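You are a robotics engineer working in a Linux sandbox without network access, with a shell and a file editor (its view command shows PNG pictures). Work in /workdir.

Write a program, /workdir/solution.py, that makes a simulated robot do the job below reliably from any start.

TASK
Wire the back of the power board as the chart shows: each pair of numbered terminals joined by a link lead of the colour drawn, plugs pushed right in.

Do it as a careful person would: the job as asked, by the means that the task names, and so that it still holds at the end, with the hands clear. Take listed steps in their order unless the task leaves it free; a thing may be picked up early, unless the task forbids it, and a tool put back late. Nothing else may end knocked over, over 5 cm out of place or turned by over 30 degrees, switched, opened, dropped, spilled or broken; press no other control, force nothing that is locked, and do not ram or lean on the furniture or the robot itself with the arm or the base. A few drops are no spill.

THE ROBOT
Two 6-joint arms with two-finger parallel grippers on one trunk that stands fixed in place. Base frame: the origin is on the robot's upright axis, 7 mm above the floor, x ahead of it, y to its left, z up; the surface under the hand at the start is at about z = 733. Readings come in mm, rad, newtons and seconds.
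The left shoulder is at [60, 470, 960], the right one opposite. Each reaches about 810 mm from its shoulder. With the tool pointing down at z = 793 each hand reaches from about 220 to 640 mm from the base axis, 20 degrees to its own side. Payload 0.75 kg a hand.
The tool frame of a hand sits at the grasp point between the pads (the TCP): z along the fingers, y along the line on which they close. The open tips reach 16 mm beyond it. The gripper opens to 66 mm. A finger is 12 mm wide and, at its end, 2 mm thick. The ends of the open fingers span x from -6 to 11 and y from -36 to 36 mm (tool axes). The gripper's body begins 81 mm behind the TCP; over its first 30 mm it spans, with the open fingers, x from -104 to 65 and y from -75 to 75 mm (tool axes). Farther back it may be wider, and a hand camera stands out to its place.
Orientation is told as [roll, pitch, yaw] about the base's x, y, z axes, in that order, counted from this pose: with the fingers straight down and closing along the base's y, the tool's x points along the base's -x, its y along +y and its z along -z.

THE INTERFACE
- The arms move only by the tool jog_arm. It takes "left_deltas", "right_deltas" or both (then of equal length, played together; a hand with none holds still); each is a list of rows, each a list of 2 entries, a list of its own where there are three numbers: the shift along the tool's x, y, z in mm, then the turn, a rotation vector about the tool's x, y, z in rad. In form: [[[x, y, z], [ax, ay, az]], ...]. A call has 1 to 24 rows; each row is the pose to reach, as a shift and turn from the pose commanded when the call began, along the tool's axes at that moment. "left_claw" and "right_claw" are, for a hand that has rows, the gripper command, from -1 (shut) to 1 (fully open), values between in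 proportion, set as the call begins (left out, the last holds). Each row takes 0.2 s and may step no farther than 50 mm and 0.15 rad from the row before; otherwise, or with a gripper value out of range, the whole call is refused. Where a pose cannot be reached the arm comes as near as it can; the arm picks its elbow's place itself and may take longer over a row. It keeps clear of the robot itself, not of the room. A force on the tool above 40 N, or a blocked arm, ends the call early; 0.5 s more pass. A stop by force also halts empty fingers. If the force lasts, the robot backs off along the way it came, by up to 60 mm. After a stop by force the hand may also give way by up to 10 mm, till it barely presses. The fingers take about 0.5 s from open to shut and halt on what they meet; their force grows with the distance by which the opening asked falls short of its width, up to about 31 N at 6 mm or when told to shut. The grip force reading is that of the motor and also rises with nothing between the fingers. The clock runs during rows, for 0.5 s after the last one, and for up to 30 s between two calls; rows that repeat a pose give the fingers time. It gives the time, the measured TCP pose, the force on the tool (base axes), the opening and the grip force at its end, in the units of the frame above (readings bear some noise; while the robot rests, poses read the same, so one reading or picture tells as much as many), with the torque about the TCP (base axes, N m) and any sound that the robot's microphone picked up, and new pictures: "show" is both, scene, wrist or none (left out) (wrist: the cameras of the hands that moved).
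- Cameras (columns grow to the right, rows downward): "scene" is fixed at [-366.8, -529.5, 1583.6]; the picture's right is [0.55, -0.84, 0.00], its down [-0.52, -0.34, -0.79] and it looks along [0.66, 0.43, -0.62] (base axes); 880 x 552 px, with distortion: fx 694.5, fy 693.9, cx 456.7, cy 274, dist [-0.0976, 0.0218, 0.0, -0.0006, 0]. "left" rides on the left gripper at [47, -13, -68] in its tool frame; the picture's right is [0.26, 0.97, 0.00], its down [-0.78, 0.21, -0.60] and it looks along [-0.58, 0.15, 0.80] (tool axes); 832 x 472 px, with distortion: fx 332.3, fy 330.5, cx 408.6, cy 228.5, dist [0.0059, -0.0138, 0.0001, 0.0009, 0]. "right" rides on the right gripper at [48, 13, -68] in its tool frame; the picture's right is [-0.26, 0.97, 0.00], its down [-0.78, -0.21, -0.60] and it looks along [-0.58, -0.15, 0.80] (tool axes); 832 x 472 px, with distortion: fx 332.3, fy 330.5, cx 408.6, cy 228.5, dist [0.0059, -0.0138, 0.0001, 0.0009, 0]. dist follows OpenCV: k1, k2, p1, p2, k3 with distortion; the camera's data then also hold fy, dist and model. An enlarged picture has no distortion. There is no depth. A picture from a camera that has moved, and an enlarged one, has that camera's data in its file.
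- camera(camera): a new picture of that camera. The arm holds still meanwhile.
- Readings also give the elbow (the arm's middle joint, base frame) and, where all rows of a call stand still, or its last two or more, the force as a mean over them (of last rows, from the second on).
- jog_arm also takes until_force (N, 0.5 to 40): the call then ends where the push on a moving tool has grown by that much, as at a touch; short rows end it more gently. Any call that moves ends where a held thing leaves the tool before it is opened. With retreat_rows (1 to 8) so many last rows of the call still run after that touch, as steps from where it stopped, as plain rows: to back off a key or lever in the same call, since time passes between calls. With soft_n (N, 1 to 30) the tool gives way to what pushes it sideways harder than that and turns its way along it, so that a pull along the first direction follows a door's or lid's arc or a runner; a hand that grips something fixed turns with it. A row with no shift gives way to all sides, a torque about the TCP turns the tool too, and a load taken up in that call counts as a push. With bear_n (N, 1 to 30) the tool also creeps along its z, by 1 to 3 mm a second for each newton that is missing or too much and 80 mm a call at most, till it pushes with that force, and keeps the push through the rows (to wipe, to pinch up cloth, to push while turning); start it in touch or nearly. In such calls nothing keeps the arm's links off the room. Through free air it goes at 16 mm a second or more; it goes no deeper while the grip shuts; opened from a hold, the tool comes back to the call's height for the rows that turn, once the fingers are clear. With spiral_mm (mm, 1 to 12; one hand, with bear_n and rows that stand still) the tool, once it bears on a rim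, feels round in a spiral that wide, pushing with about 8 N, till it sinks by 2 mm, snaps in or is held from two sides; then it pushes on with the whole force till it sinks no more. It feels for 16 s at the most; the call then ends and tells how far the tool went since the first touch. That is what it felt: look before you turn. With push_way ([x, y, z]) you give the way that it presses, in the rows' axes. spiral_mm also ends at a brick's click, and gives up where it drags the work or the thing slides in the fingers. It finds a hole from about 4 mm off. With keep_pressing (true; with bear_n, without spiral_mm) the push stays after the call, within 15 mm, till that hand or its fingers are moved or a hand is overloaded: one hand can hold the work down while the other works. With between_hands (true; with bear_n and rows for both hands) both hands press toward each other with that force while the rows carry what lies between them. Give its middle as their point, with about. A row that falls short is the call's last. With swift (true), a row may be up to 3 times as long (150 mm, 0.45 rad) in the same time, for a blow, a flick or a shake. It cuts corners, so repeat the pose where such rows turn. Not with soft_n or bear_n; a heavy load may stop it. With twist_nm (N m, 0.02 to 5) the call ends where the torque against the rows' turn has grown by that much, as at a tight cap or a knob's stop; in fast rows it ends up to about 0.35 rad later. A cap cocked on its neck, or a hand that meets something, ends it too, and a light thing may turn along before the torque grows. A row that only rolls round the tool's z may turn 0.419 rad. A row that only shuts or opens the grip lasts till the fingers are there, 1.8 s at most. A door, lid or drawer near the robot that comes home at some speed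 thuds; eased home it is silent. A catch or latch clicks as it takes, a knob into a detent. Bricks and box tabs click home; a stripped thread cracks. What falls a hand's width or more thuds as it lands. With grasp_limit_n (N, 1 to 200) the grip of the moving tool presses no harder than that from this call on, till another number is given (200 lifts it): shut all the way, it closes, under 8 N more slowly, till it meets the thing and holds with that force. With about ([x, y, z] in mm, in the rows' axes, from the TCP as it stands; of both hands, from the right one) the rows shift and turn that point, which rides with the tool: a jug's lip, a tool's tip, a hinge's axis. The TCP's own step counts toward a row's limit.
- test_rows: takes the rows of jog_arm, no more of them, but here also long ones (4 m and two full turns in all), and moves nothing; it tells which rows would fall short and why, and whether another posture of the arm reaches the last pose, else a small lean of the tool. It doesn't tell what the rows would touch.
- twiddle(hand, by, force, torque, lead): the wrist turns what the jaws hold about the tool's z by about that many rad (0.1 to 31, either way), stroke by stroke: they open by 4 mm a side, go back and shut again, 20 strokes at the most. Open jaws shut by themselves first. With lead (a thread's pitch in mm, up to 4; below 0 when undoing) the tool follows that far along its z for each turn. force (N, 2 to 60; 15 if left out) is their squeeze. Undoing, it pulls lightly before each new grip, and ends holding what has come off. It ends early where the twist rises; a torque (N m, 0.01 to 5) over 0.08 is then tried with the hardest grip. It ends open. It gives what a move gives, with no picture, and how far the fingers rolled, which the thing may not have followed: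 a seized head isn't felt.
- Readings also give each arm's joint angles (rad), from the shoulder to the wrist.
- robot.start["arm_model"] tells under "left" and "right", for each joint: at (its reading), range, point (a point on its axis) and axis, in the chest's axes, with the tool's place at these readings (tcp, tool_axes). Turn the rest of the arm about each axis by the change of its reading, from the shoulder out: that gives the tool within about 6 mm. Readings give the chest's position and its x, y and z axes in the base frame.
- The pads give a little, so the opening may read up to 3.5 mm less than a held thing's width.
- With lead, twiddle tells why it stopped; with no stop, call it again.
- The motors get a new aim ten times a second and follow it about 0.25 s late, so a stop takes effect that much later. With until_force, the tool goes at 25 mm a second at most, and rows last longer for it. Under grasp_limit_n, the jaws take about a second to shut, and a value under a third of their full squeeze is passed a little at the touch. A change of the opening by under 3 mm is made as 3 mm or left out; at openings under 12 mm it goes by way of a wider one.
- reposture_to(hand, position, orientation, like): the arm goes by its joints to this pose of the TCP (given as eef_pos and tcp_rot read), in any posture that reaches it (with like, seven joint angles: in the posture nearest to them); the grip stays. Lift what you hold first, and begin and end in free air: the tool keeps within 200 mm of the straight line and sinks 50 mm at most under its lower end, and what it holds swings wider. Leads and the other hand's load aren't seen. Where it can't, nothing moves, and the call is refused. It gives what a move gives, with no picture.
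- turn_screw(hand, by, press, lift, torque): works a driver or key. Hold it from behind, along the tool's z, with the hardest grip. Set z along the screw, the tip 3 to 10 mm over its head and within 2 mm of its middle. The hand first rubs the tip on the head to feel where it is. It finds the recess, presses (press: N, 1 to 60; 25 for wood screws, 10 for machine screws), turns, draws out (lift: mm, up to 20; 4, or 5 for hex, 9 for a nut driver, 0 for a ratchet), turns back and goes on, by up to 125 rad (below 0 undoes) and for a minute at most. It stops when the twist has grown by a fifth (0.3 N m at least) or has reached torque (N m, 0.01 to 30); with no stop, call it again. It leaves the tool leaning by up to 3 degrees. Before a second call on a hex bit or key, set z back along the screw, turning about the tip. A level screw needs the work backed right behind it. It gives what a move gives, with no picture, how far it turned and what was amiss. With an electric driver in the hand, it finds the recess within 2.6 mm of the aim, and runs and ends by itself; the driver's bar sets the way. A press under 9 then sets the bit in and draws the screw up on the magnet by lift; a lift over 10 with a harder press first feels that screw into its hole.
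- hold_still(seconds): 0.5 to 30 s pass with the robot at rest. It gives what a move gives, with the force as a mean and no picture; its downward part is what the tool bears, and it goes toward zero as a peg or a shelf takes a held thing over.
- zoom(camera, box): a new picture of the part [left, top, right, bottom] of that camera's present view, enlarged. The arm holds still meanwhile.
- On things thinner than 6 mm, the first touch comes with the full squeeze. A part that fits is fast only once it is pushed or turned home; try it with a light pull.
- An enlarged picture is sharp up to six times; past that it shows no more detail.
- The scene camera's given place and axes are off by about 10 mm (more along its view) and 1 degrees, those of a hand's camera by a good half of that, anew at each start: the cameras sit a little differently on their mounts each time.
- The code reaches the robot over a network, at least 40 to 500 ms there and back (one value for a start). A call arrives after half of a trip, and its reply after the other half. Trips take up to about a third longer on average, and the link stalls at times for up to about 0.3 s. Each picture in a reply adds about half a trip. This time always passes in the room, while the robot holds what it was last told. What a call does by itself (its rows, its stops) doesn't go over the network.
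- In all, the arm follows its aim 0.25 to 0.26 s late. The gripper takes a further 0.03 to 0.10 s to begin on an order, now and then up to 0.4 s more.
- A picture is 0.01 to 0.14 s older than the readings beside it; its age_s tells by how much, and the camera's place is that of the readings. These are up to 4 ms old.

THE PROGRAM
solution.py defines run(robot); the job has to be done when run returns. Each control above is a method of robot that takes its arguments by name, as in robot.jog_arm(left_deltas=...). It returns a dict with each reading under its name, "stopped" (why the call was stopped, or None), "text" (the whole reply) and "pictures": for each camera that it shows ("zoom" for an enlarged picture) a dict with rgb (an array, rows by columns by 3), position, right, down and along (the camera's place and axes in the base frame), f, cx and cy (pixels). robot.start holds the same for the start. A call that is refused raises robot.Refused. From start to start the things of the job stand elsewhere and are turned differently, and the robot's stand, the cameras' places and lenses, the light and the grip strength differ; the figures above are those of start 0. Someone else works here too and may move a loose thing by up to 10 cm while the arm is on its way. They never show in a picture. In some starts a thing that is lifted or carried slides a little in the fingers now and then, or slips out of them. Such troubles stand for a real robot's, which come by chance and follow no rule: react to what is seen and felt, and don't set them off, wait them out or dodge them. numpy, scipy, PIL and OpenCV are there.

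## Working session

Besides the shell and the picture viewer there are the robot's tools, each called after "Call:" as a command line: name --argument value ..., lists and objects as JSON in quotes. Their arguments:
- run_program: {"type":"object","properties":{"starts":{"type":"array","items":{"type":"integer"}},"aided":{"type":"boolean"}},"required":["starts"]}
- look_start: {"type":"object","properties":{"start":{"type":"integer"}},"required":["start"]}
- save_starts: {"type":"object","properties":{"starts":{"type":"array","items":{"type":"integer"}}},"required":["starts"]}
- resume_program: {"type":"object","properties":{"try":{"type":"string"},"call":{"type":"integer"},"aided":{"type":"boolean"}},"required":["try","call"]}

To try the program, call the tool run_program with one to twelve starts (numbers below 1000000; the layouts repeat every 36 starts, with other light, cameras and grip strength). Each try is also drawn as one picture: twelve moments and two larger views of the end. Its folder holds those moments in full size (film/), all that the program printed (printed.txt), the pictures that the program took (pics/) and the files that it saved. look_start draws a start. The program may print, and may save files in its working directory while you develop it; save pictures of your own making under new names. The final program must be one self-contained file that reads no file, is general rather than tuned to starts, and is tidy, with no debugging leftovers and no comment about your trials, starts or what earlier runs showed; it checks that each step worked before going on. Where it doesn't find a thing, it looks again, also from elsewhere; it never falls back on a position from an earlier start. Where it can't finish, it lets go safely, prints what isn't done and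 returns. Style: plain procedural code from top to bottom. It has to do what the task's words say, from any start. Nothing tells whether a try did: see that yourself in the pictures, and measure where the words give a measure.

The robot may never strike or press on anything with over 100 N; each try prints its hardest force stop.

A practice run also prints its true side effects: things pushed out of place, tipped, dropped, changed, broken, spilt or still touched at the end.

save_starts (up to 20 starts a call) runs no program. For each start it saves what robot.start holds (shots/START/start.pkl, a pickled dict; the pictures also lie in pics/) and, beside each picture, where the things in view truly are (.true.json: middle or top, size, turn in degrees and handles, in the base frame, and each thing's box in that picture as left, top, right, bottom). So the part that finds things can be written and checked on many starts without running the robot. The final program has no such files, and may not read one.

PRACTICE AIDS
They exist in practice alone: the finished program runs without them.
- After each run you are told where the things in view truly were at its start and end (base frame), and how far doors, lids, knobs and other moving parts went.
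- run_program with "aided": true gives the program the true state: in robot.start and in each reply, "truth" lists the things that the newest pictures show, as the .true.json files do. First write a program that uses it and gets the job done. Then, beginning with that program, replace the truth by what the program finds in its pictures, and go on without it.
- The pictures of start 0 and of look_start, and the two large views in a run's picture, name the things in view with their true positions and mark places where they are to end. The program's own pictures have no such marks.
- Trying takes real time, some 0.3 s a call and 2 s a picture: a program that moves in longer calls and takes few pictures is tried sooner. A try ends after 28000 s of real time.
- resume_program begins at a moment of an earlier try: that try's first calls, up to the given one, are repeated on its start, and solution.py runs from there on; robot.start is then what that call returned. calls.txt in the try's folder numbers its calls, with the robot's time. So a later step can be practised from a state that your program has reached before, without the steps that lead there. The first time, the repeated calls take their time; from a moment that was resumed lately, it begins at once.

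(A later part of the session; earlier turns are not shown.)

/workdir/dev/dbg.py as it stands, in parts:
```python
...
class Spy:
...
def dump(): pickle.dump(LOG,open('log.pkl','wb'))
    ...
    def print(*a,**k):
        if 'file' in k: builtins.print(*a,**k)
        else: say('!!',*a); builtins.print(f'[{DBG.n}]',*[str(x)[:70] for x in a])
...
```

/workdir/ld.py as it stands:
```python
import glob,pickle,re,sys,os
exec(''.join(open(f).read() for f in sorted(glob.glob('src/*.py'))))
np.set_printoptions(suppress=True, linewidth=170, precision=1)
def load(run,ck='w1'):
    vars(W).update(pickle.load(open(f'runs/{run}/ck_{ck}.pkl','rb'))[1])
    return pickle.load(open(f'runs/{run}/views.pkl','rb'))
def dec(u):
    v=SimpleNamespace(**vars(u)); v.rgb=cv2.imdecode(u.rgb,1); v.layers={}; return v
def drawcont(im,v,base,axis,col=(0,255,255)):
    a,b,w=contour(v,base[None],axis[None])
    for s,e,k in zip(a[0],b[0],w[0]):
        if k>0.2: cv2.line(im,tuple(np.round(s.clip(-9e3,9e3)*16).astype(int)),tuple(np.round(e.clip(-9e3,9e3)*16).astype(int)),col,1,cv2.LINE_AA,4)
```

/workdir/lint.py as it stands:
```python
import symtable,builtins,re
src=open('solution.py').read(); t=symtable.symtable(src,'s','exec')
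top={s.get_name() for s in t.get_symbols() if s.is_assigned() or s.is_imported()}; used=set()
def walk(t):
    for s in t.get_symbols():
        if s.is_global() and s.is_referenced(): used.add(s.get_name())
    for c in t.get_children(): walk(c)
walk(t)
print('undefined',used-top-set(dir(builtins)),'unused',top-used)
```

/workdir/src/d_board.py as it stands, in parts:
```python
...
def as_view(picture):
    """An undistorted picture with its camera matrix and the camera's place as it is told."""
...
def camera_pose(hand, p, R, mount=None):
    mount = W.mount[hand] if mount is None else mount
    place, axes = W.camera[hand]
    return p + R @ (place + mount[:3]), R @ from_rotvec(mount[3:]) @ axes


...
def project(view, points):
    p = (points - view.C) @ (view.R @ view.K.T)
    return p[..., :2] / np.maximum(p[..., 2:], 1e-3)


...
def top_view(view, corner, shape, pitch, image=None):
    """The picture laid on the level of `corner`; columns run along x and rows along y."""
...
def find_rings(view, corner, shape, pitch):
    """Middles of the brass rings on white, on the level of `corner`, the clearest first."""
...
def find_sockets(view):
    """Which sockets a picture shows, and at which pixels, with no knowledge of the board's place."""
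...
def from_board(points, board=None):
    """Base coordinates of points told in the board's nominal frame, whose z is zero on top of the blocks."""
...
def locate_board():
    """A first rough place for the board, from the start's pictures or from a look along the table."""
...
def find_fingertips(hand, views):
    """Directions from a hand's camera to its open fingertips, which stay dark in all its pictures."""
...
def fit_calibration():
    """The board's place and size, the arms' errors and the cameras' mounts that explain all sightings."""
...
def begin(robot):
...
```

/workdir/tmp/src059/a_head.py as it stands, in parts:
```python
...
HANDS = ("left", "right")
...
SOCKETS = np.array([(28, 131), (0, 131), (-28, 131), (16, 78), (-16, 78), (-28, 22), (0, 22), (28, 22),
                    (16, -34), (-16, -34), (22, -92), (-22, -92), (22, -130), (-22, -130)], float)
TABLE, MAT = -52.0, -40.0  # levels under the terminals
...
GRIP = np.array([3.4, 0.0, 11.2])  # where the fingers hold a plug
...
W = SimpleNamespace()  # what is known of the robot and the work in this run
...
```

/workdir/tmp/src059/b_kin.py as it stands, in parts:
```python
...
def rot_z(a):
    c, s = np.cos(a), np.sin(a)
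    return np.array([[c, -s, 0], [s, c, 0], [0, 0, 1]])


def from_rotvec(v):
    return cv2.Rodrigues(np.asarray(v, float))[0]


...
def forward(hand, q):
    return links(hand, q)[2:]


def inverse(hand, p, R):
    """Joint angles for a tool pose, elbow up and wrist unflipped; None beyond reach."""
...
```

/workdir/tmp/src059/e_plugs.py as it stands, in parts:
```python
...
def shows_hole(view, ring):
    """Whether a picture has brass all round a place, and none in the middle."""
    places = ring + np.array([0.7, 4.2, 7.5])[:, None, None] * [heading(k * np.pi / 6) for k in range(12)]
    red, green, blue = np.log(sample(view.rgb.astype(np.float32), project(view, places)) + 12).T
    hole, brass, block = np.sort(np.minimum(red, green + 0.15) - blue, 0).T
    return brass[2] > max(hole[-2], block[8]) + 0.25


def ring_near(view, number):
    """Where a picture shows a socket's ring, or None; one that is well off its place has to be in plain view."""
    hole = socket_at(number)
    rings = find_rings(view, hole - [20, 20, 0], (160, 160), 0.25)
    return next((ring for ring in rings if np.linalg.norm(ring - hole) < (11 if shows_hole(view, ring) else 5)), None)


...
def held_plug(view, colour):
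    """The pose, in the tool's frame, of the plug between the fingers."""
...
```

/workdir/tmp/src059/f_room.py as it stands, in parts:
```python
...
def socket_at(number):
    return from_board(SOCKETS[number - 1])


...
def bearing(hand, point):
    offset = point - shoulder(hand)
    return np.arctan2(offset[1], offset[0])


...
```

View /workdir/tmp/m.png

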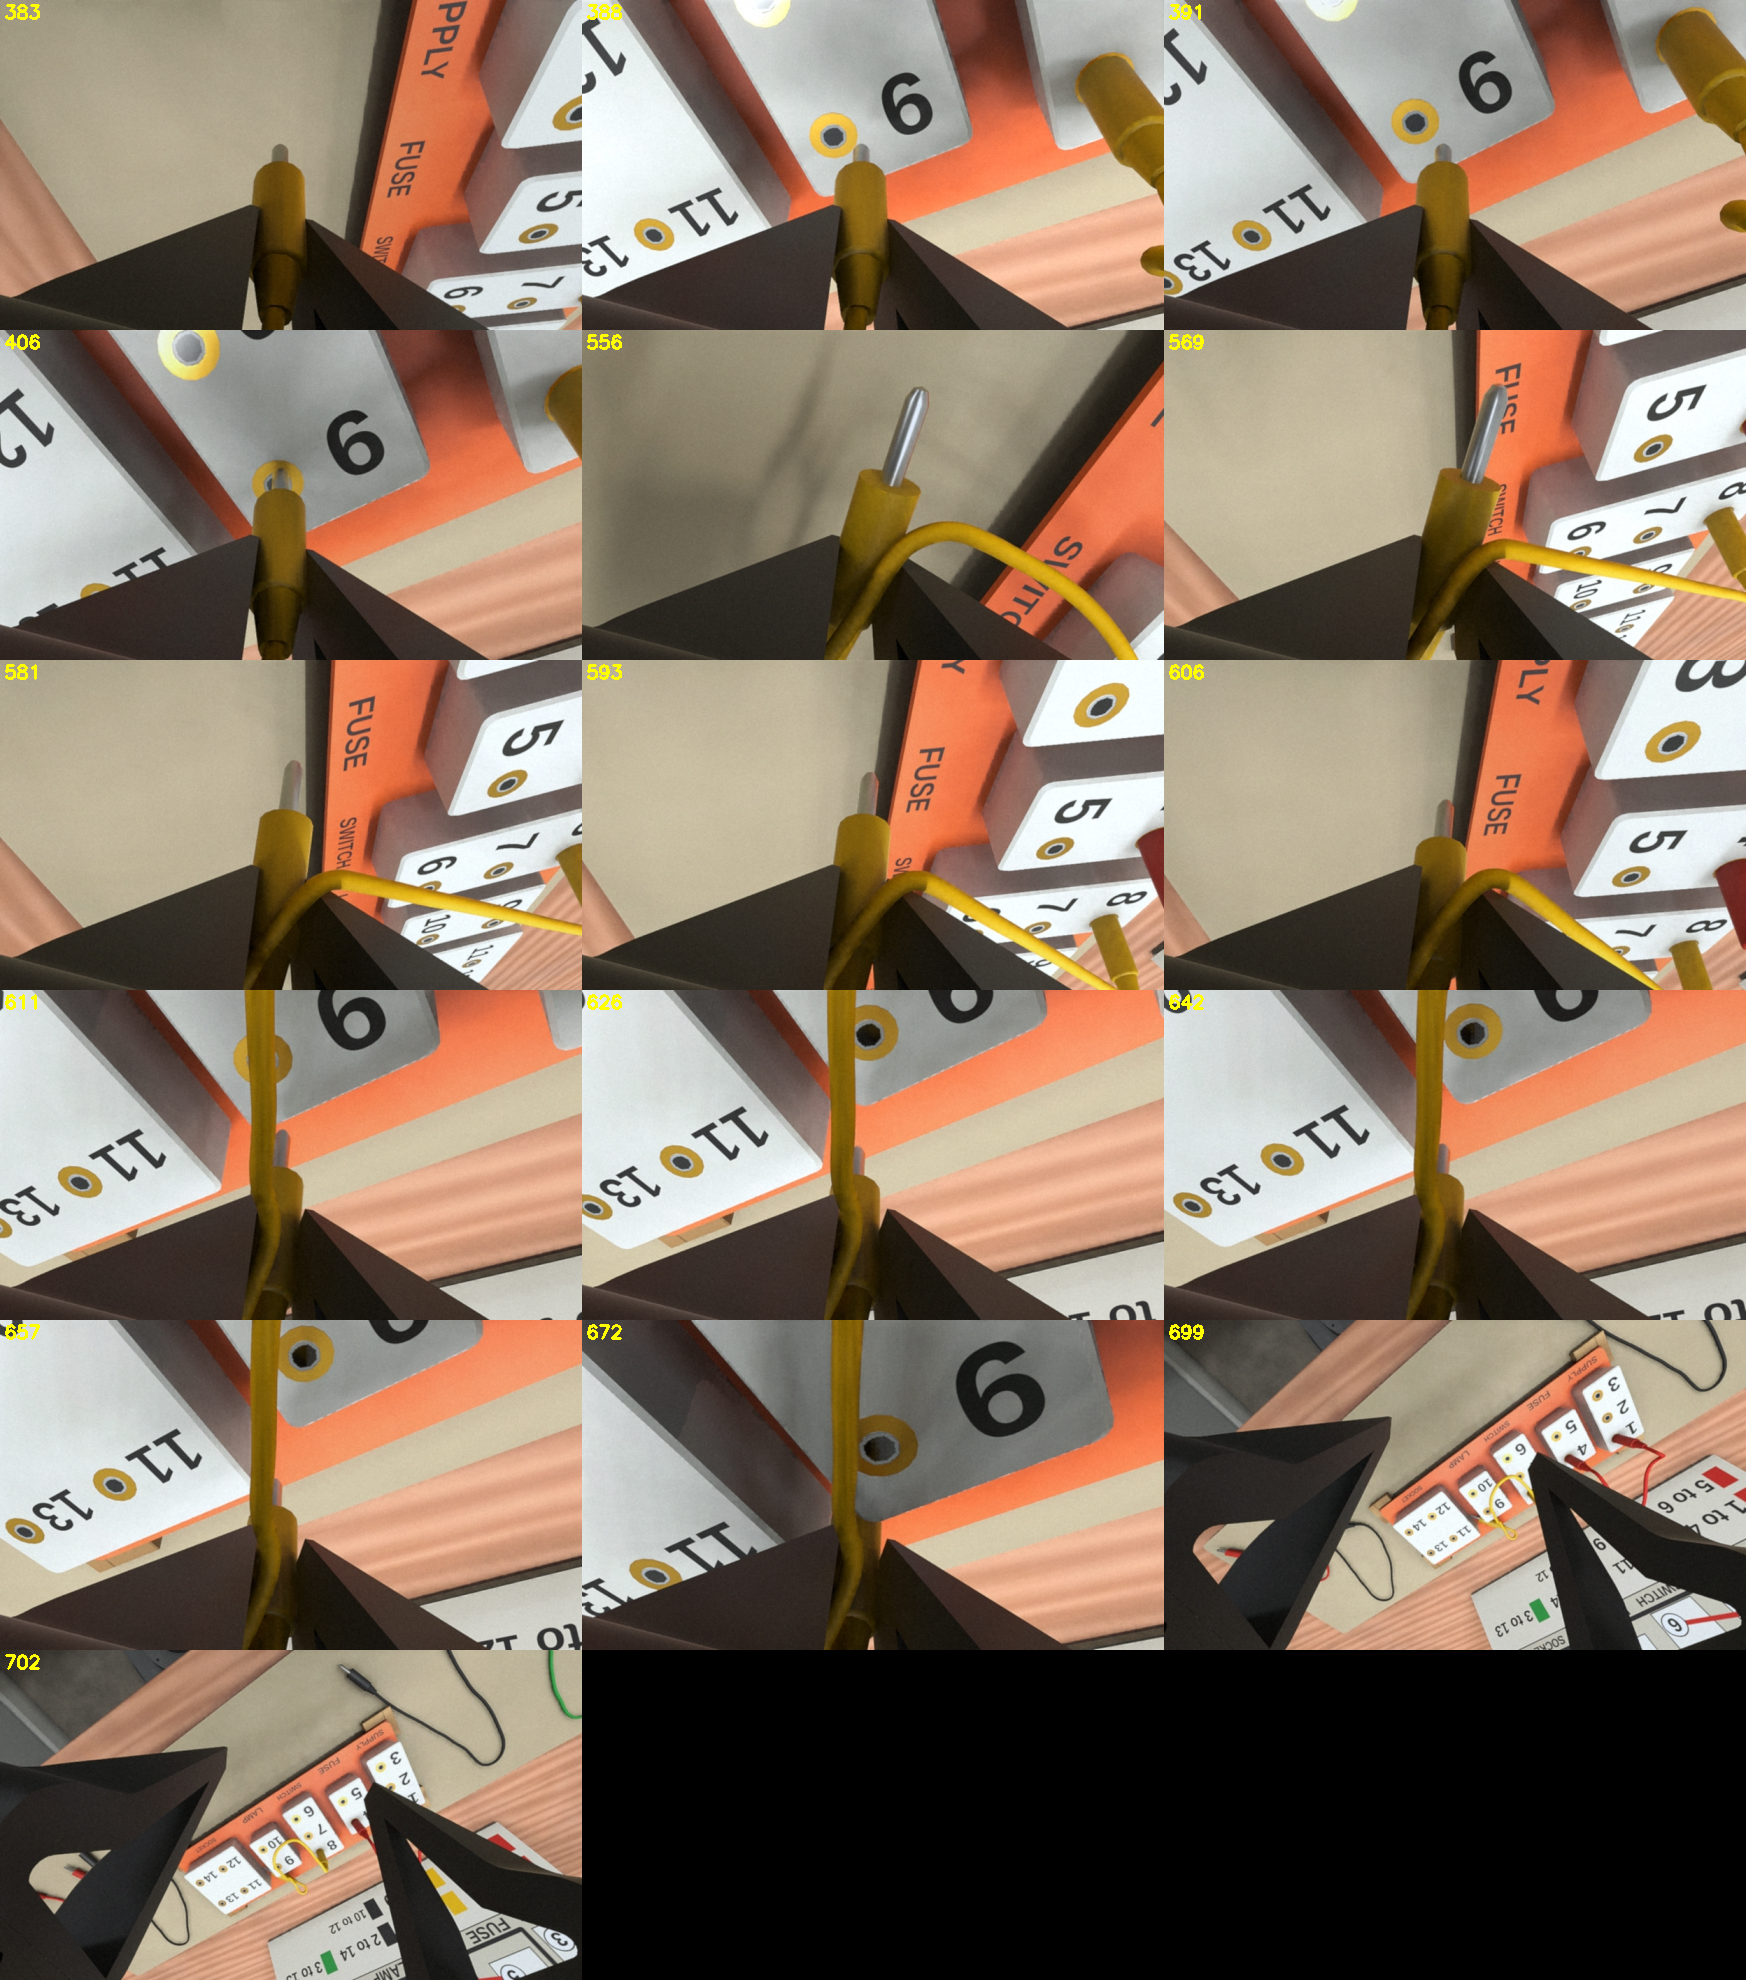

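Call:
save_starts --starts '[73]'

```text
shots/73: start.pkl, pics/000_scene.true.json, pics/000_right.true.json, pics/000_left.true.json
```

```bash
cd /workdir && cat > rp.py <<'EOF'
# rebuild calibrated views from the pictures of a clean run
exec(open('ld.py').read())
import json
def pic(run,n):
    f=glob.glob(f'runs/{run}/pics/{n:03d}_zoom.png')[0]; d=json.load(open(f[:-3]+'json')); d['rgb']=cv2.imread(f)[...,::-1].copy(); return d
def vw(run,n,hand,width=8):
    v=as_view(pic(run,n)); place,axes=W.camera[hand]; R=Rotation.from_matrix(v.R@axes.T).as_matrix(); p=v.C-R@place
    v.hand,v.motors,v.width=hand,inverse(hand,p+W.stand[hand],R),width; v.tool=forward(hand,v.motors+W.offset[hand]); v.C,v.R=camera_pose(hand,*v.tool); return v
def setup(run):
    st=pickle.load(open(f'shots/{run.split("start")[1]}/start.pkl','rb')); begin(SimpleNamespace(start=st)); locate_board()
    ns=sorted(int(os.path.basename(f)[:-9]) for f in glob.glob(f'runs/{run}/pics/*_zoom.png'))
    for hand,part in zip(HANDS,(ns[:9],ns[9:18])):
        views=[vw(run,n,hand,66) for n in part]
        for v in views:
            f=find_sockets(v)
            if f is not None: W.sightings.append((hand,v.motors,f[0],(f[1]-v.K[:2,2])/v.K[0,0]))
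        for _ in range(2): W.fingertips[hand]=find_fingertips(hand,views); m=fit_calibration()
        print(hand,len(W.sightings),m)
EOF
cat > t80.py <<'EOF'
exec(open('rp.py').read())
run='059_start73'; setup(run); print(W.board); ims=[]
pickle.dump({k:v for k,v in vars(W).items() if k not in('robot','reading')},open('tmp/W73.pkl','wb'))
for n,s in ((312,8),(317,8),(383,9),(388,9),(391,9),(406,9),(611,9),(626,9),(672,9)):
    v=vw(run,n,'left'); h=held_plug(v,'yellow'); p,R=v.tool; r=ring_near(v,s)
    print(n,'angle %.0f out %.1f'%(np.degrees(h.angle),(h.base-GRIP)@h.axis),h.tip,'s%.2f'%h.score,'tip-socket',p+R@h.tip-socket_at(s),'ring',None if r is None else r-socket_at(s),'lean',-R[2,0].round(2),[x for x in find_rings(v,socket_at(s)-[30,30,0],(240,240),.25)[:1]-socket_at(s)])
    im=v.rgb.copy(); drawcont(im,v,p+R@h.base,R@h.axis); ims.append(im[100:,250:560,::-1])
cv2.imwrite('tmp/m.png',np.hstack(ims[:6]))
EOF
OMP_NUM_THREADS=1 python3 t80.py
```

```text
left 7 0.20252949188093416
right 16 0.14295582504286053
[528.1 107.4 779.7   0.1   1. ]
312 angle 20 out 20.7 [14.7  0.4 43.8] s0.74 tip-socket [-134.    99.6    4.4] ring None lean 0.47 [array([ -1.1, -17.9,   0. ])]
317 angle 20 out 21.3 [14.6  0.5 44.4] s0.72 tip-socket [-1.2 -0.1  9.4] ring [-1.9  0.3  0. ] lean 0.35 [array([-1.9,  0.3,  0. ])]
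383 angle 11 out 22.1 [10.1  1.1 46.4] s0.65 tip-socket [-133.6  149.9    4.5] ring None lean 0.47 []
388 angle 14 out 20.9 [11.4  0.3 44.9] s0.57 tip-socket [-2.6  0.5  8.2] ring [-1.9 -6.3  0. ] lean 0.19 [array([-1.9, -6.3,  0. ])]
391 angle 11 out 22.0 [10.2  0.8 46.3] s0.62 tip-socket [ 1.7  2.3 10.8] ring [-0.7 -3.6  0. ] lean 0.21 [array([-0.7, -3.6,  0. ])]
406 angle 10 out 27.6 [14.1 -1.  51.3] s0.42 tip-socket [-3.9 -2.  -8.3] ring None lean 0.22 [array([ 5.7, -4.5,  0. ])]
611 angle 25 out 16.4 [13.1  0.5 39.9] s0.26 tip-socket [1.2 6.7 4. ] ring None lean 0.41 [array([-12.9,   8.3,   0. ])]
626 angle 17 out 14.7 [ 9.7 -0.2 39. ] s0.16 tip-socket [ 3.1  0.5 11.8] ring None lean 0.42 [array([-5.4, -1.7,  0. ])]
672 angle 29 out 8.9 [13.2 -1.2 31.7] s-0.03 tip-socket [  2.9  -2.9 -14.1] ring None lean 0.42 [array([ 1.9, 29.6,  0. ])]
```

View /workdir/tmp/m.png

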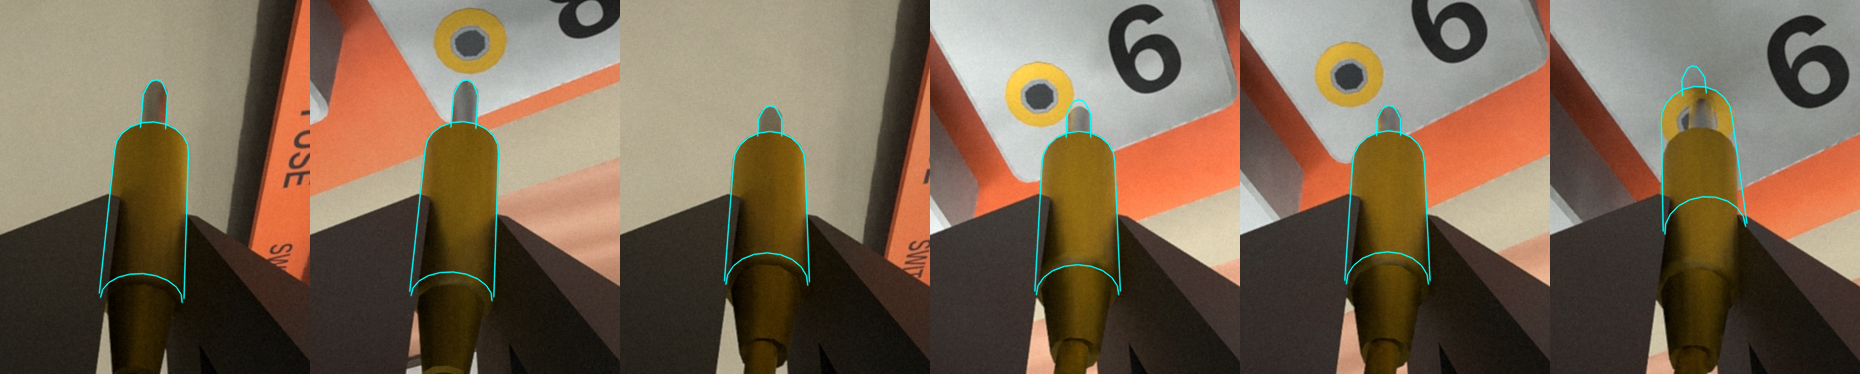

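```bash
cd /workdir && cat > t81.py <<'EOF'
exec(open('rp.py').read())
run='059_start73'; vars(W).update(pickle.load(open('tmp/W73.pkl','rb')))
def bpose(v):
    f=find_sockets(v)
    if f is None: return None
    ids,px=f; P=from_board(SOCKETS[ids])-W.board[:3]
    r=least_squares(lambda x:(project(v,P@from_rotvec(x[3:]).T+W.board[:3]+x[:3])-px).ravel(),np.zeros(6)); return len(ids),r.x[:3],np.degrees(r.x[3:]),np.abs(r.fun).mean().round(2)
for n in (5,9,13,16,20,24,28,31,35,199,353,440,448,454,481,484,489,503,533,699,702): print(n,bpose(vw(run,n,'left',66)))
for n in (317,344,388,391,406,444,611,626):
    v=vw(run,n,'left'); rings=find_rings(v,W.board[:3]-[100,200,0],(1600,800),.25)
    out=[]
    for r in rings:
        if shows_hole(v,r):
            d=r-from_board(SOCKETS); k=np.linalg.norm(d,axis=1).argmin(); out.append((int(k)+1,d[k,:2]))
    print(n,v.motors.round(2).tolist(),out)
EOF
OMP_NUM_THREADS=1 python3 t81.py
```

```text
5 (7, array([-2.7, -0.4, -0.5]), array([-0.2,  0.7, -0.1]), np.float64(0.07))
9 (9, array([-0.1, -0. , -0.2]), array([ 0. ,  0.4, -0.1]), np.float64(0.08))
13 (11, array([ 1.3, -0.6,  1.2]), array([-0. , -0.1,  0. ]), np.float64(0.16))
16 (11, array([-0.7,  0.6, -0.4]), array([-0. ,  0.2,  0.1]), np.float64(0.03))
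20 (11, array([-1.3, -0.3, -0.1]), array([-0.1,  0.2,  0.2]), np.float64(0.03))
24 (11, array([-0.5,  0.1,  0.3]), array([-0. ,  0.2,  0.1]), np.float64(0.06))
28 (13, array([-0.1, -0.2,  0.7]), array([0. , 0.1, 0.1]), np.float64(0.04))
31 (13, array([-0.1,  0. ,  0.1]), array([-0.1,  0.3,  0. ]), np.float64(0.05))
35 (10, array([-0. , -0.1, -0.4]), array([-0.2,  0.8, -0.1]), np.float64(0.07))
199 (11, array([-0.9, -0.4,  0.2]), array([-0.1,  0.1, -0.1]), np.float64(0.05))
353 (11, array([-0.9, -0.2,  0.3]), array([ 0.1, -0.6,  0. ]), np.float64(0.11))
440 (13, array([ 0.5, -0.7,  0.2]), array([-0.1, -0. , -0.3]), np.float64(0.13))
448 (12, array([-0.2, -0.3,  0.6]), array([ 0., -0., -0.]), np.float64(0.12))
454 (10, array([-1.4,  0.1,  1. ]), array([ 0.3, -0.5,  0.1]), np.float64(0.13))
481 (13, array([ 0.7, -0.9,  0.7]), array([-0. , -0.1, -0.2]), np.float64(0.13))
484 (11, array([-0.2, -0.4,  0.5]), array([-0.1,  0.2, -0.1]), np.float64(0.04))
489 (10, array([-1.4,  0.2,  1. ]), array([ 0.2, -0.5,  0.1]), np.float64(0.13))
503 None
533 (10, array([-1.9,  0.2,  0.4]), array([ 0.1, -0.1, -0. ]), np.float64(0.08))
699 (13, array([-11.8,   6.9,   0.2]), array([-0.1,  0.1,  0.5]), np.float64(0.13))
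702 (11, array([-13.4,   8.2,   0.3]), array([ 0.2, -0.3,  0.7]), np.float64(0.11))
317 [0.59, 0.74, 1.22, 0.09, 0.75, -0.1] [(8, array([-1.8,  0.3])), (9, array([-1.6,  0.4]))]
344 [0.59, 0.76, 1.23, 0.1, 0.73, -0.1] [(9, array([-1.6,  0.6]))]
388 [0.66, 1.04, 0.62, 0.1, 1.22, 0.0] [(11, array([-2.7, -6. ])), (9, array([-1.9, -6.2]))]
391 [0.66, 1.0, 0.68, 0.1, 1.18, -0.1] [(9, array([-0.7, -3.6])), (11, array([-1.2, -3.6]))]
406 [0.67, 1.01, 0.72, 0.1, 1.12, -0.1] []
444 [0.66, 0.82, 0.98, 0.09, 0.95, -0.1] [(9, array([-0.3,  0.1])), (11, array([-0.2,  0.1])), (13, array([-0.5,  0.2]))]
611 [0.65, 0.81, 1.14, 0.1, 0.7, -0.1] [(11, array([-12.2,   8.2]))]
626 [0.66, 0.81, 1.14, 0.1, 0.7, -0.1] [(11, array([-11.7,   8.2]))]
```

View /workdir/runs/059_start73/film.png

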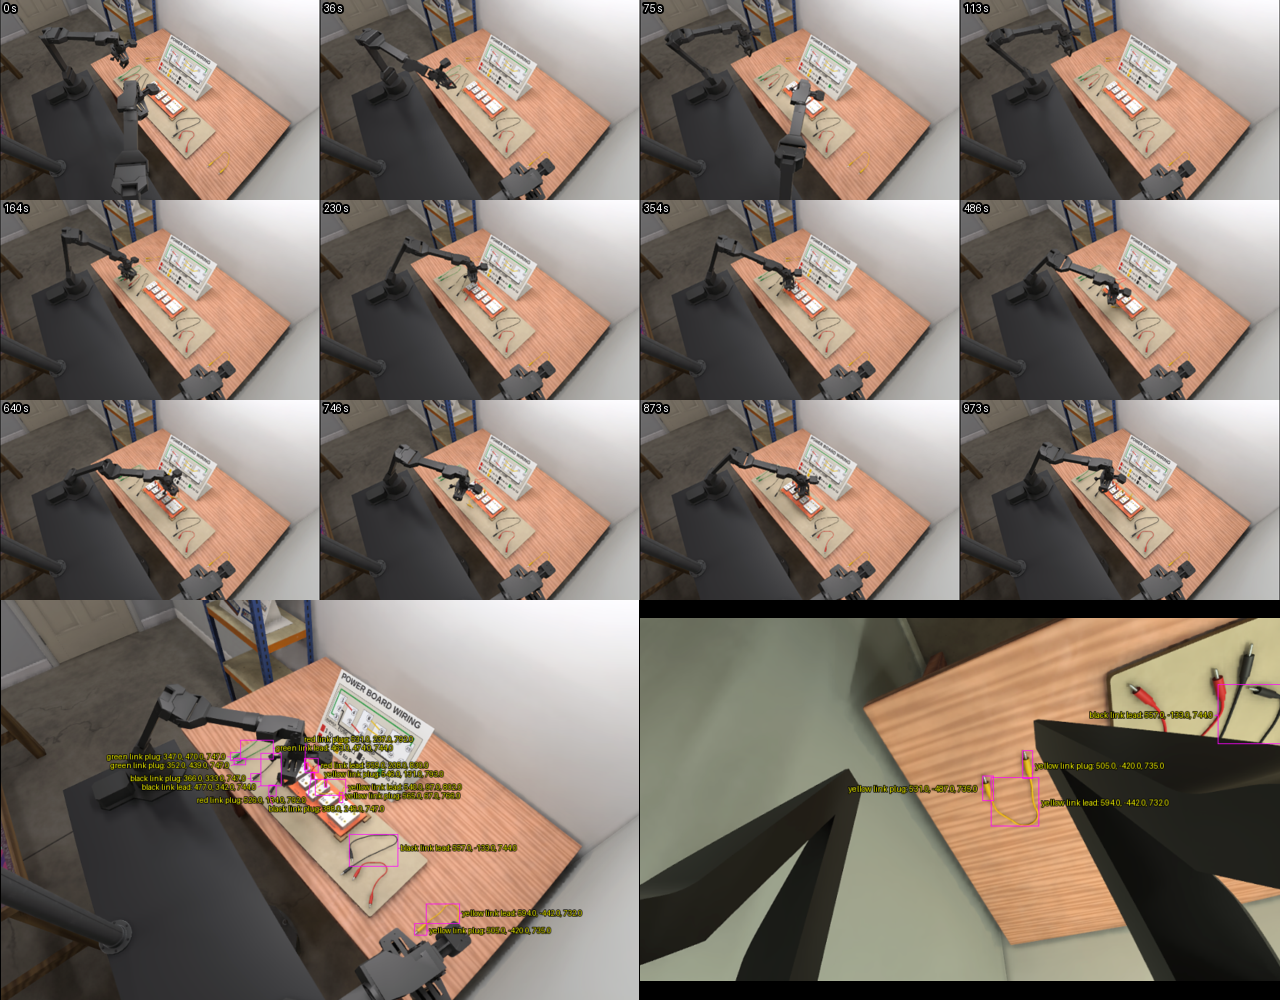

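```bash
cd /workdir && cat > t82.py <<'EOF'
exec(open('rp.py').read())
run='059_start73'; vars(W).update(pickle.load(open('tmp/W73.pkl','rb')))
rows=[]
for z,c,sz in ((TABLE,[50,-130],140),(0,[-30,-110],140)):
    ims=[]
    for n in (317,388,391,406,444):
        v=vw(run,n,'left'); t=top_view(v,from_board(c+[z]),(350,350),sz/350)[...,::-1].copy()
        if z: t=cv2.addWeighted(t,3,cv2.GaussianBlur(t,(0,0),15),-2,0)
        t[::50]=t[:,::50]=(255,0,0); cv2.putText(t,str(n),(4,18),0,.6,(0,255,255),2); ims.append(t)
    rows.append(np.hstack(ims))
cv2.imwrite('tmp/m.png',np.vstack(rows))
for n in (317,388,391,406,444): print({k:x for k,x in pic(run,n).items() if k in('age_s','position')})
print(W.offset,W.stand)
EOF
OMP_NUM_THREADS=1 python3 t82.py; sed -n 340,385p runs/059_start73/calls.txt | awk '{printf "%s %s %s; ",$1,$2,substr($4,1,4)}'
```

```text
{'position': [493.6, 156.4, 887.0], 'age_s': 0.017}
{'position': [497.3, 93.9, 895.9], 'age_s': 0.039}
{'position': [500.0, 100.9, 897.8], 'age_s': 0.047}
{'position': [497.3, 97.3, 884.0], 'age_s': 0.034}
{'position': [488.3, 110.0, 916.0], 'age_s': 0.021}
{'left': array([ 0. ,  0. ,  0. , -0.1,  0.1,  0.1]), 'right': array([ 0.,  0., -0.,  0., -0., -0.])} {'left': array([-0. , -1.4,  1.3]), 'right': array([ 0. ,  1.4, -1.3])}
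340 526.6 jog_; 341 528.2 jog_; 342 529.5 hold; 343 529.7 zoom; 344 531.2 jog_; 345 532.4 hold; 346 532.7 zoom; 347 534.4 jog_; 348 535.4 jog_; 349 537.1 jog_; 350 538.3 jog_; 351 539.4 jog_; 352 541.0 jog_; 353 542.3 jog_; 354 543.4 jog_; 355 544.6 jog_; 356 545.8 jog_; 357 547.0 jog_; 358 548.4 jog_; 359 549.6 hold; 360 549.9 zoom; 361 551.8 jog_; 362 553.0 jog_; 363 553.9 jog_; 364 554.9 jog_; 365 555.8 jog_; 366 557.2 jog_; 367 558.8 jog_; 368 559.8 jog_; 369 560.8 jog_; 370 562.3 jog_; 371 563.7 jog_; 372 565.0 jog_; 373 566.0 jog_; 374 567.5 jog_; 375 569.1 jog_; 376 570.2 jog_; 377 571.2 jog_; 378 572.8 jog_; 379 574.3 jog_; 380 575.3 jog_; 381 576.2 jog_; 382 577.2 jog_; 383 578.7 jog_; 384 580.1 jog_; 385 581.6 jog_; 
```

View /workdir/tmp/m.png

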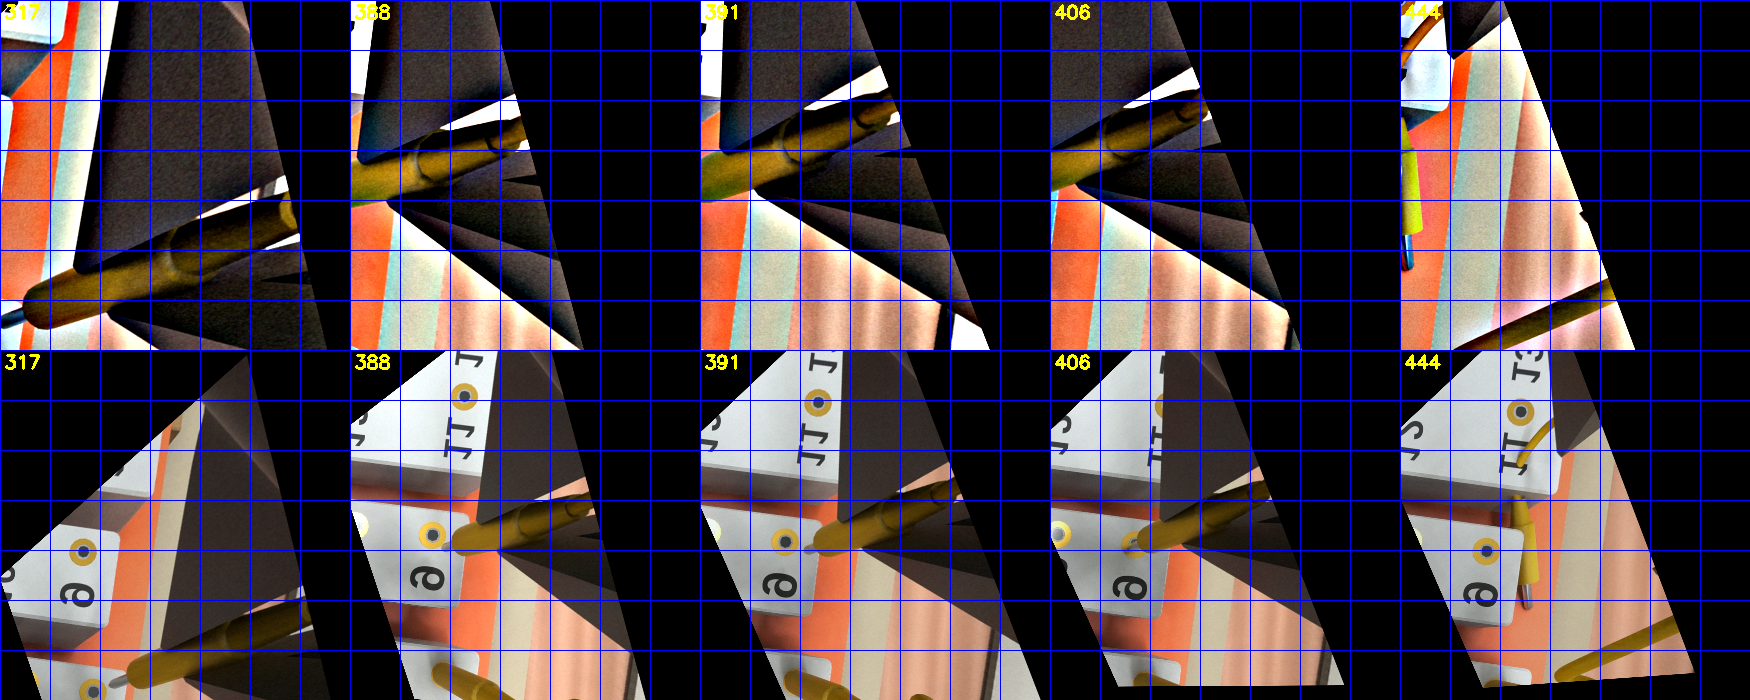

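```bash
cd /workdir && cat > t83.py <<'EOF'
exec(open('ld.py').read())
rows=[]
for run in sys.argv[1:]:
    if not os.path.exists(f'runs/{run}/views.pkl') or not os.path.exists(f'runs/{run}/ck_w1.pkl'): continue
    txt=open(f'runs/{run}/say.txt').read()
    R={int(m[0]):(int(m[1]),np.array(m[2].split(),float)) for m in re.findall(r'\[(\d+)\] ring (\d+) \[([^\]]*)\]',txt)}
    A={int(m[0]):float(m[1]) for m in re.findall(r'\[(\d+)\] held angle (\S+)',txt)}
    for e in load(run):
        if e[1]=='held' and e[4]['n'] in R and not(run=='057_start90' and e[4]['n']>1150):
            v=e[2]; n,d=R[e[4]['n']]; b=bearing(v.hand,socket_at(n)); d=rot_z(-b)@d
            rows.append((v.motors[2],v.motors[1],d[0],d[1],A[e[4]['n']],run,e[4]['n'],n,v.hand))
rows.sort(); print(len(rows))
for r in rows[:22]: print('%.2f %.2f  r %.1f lat %.1f ang %d'%r[:5],*r[5:])
print('largest')
for r in sorted(rows,key=lambda r:-np.hypot(r[2],r[3]))[:14]: print('%.2f %.2f  r %.1f lat %.1f ang %d'%r[:5],*r[5:])
print(np.percentile([r[4] for r in rows],[0,1,2,5,10,50]))
EOF
OMP_NUM_THREADS=1 python3 t83.py $(ls runs | grep -E "^0(4[56]|5[1-7])_")
```

```text
558
0.58 1.05  r -0.5 lat -0.0 ang 19 057_start83 544 7 right
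0.59 1.03  r -0.9 lat -0.0 ang 12 045_start23 537 7 right
0.61 1.04  r -0.2 lat 0.3 ang 10 057_start88 281 8 left
0.68 1.01  r 0.2 lat 0.1 ang 20 057_start91 572 7 right
0.70 1.01  r 0.0 lat -0.1 ang 23 045_start19 326 8 right
0.72 1.00  r -0.2 lat 0.2 ang 29 045_start17 1027 2 right
0.73 0.99  r -0.6 lat 0.4 ang 12 045_start16 273 8 left
0.76 0.97  r 0.2 lat 0.3 ang 24 057_start82 1020 12 left
0.76 0.95  r -0.3 lat 0.3 ang 14 057_start93 1162 2 right
0.77 1.00  r 0.4 lat -0.8 ang 28 045_start16 539 7 right
0.77 1.00  r 0.2 lat -0.7 ang 27 045_start16 527 7 right
0.78 0.96  r 0.1 lat 0.0 ang 24 057_start82 1008 12 left
0.78 0.98  r 0.2 lat -1.2 ang 29 046_start68 1150 2 left
0.80 0.97  r -0.2 lat 0.1 ang 33 046_start62 559 7 right
0.80 0.97  r -0.2 lat 0.6 ang 32 046_start67 1115 2 right
0.80 0.96  r 0.4 lat 0.2 ang 21 046_start61 1463 2 right
0.81 0.96  r -0.9 lat 0.3 ang 23 046_start68 902 3 right
0.82 0.96  r 0.2 lat 0.5 ang 30 046_start63 1091 2 right
0.82 0.98  r 0.5 lat 0.4 ang 32 057_start86 1221 2 right
0.82 0.97  r 0.1 lat -0.4 ang 25 057_start84 510 7 right
0.83 0.92  r -0.7 lat 0.0 ang 9 045_start22 858 7 right
0.83 0.92  r 0.0 lat 0.2 ang 22 045_start23 341 8 right
largest
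0.93 0.94  r -2.3 lat 1.4 ang 33 057_start86 136 1 left
1.32 0.67  r -2.5 lat -0.7 ang 7 045_start1 134 1 left
0.93 0.98  r -2.1 lat 1.3 ang 43 057_start86 264 4 left
1.70 0.47  r -2.0 lat -1.3 ang 14 045_start1 971 3 left
1.56 0.57  r -2.1 lat -1.1 ang 25 046_start37 1190 2 left
1.60 0.56  r -2.0 lat -1.2 ang 24 045_start1 1148 2 left
1.85 0.43  r -1.5 lat -1.7 ang 28 046_start37 921 3 left
1.44 0.59  r -1.1 lat 1.8 ang 22 057_start83 1289 14 right
1.51 0.57  r -2.0 lat -0.3 ang 26 045_start11 1061 13 right
1.15 0.74  r -2.0 lat 0.1 ang 13 045_start8 1149 10 right
1.14 0.84  r -0.5 lat -2.0 ang 41 045_start1 721 11 left
1.65 0.50  r -1.9 lat -0.5 ang 17 046_start68 996 13 right
1.57 0.53  r -1.7 lat 1.1 ang 19 057_start83 1305 14 right
1.45 0.58  r -1.0 lat 1.7 ang 15 057_start83 1277 14 right
[ 2.  9. 10. 13. 14. 22.]
```

```bash
cd /workdir && cmp solution.py tmp/solution059.py && echo same && python3 lint.py; wc -l solution.py; grep -n -i -E "open\(|pickle|imwrite|\.save\(|truth|debug|start [0-9]|trial|TODO" solution.py | head -20; ls -d runs/* 2>/dev/null | tail -15; ls
```

```text
same
undefined set() unused {'run'}
1929 solution.py
runs/057_start92
runs/057_start93
runs/058_start90
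runs/059_start100
runs/059_start101
runs/059_start102
runs/059_start103
runs/059_start104
runs/059_start73
runs/059_start94
runs/059_start95
runs/059_start96
runs/059_start97
runs/059_start98
runs/059_start99
build.py
dev
dm.py
ed.py
endpics.py
hd.py
hov.py
ld.py
lg.py
lint.py
ml.py
mm.py
montage.py
mp.py
pics
pm.py
pz.py
rp.py
runs
shots
sl.sh
solution.py
src
st.py
st2.py
start0
t1.py
t10.py
t11.py
t12.py
t13.py
t2.py
t20.py
t21.py
t22.py
t23.py
t24.py
t25.py
t26.py
t27.py
t28.py
t29.py
t3.py
t30.py
t31.py
t32.py
t33.py
t34.py
t35.py
t36.py
t4.py
t40.py
t41.py
t42.py
t43.py
t44.py
t45.py
t46.py
t47.py
t48.py
t5.py
t50.py
t51.py
t52.py
t53.py
t54.py
t55.py
t56.py
t57.py
t58.py
t59.py
t6.py
t60.py
t61.py
t62.py
t63.py
t64.py
t65.py
t66.py
t67.py
t68.py
t69.py
t7.py
t70.py
t71.py
t72.py
t73.py
t74.py
t75.py
t76.py
t77.py
t78.py
t79.py
t8.py
t80.py
t81.py
t82.py
t83.py
t9.py
tmp
```

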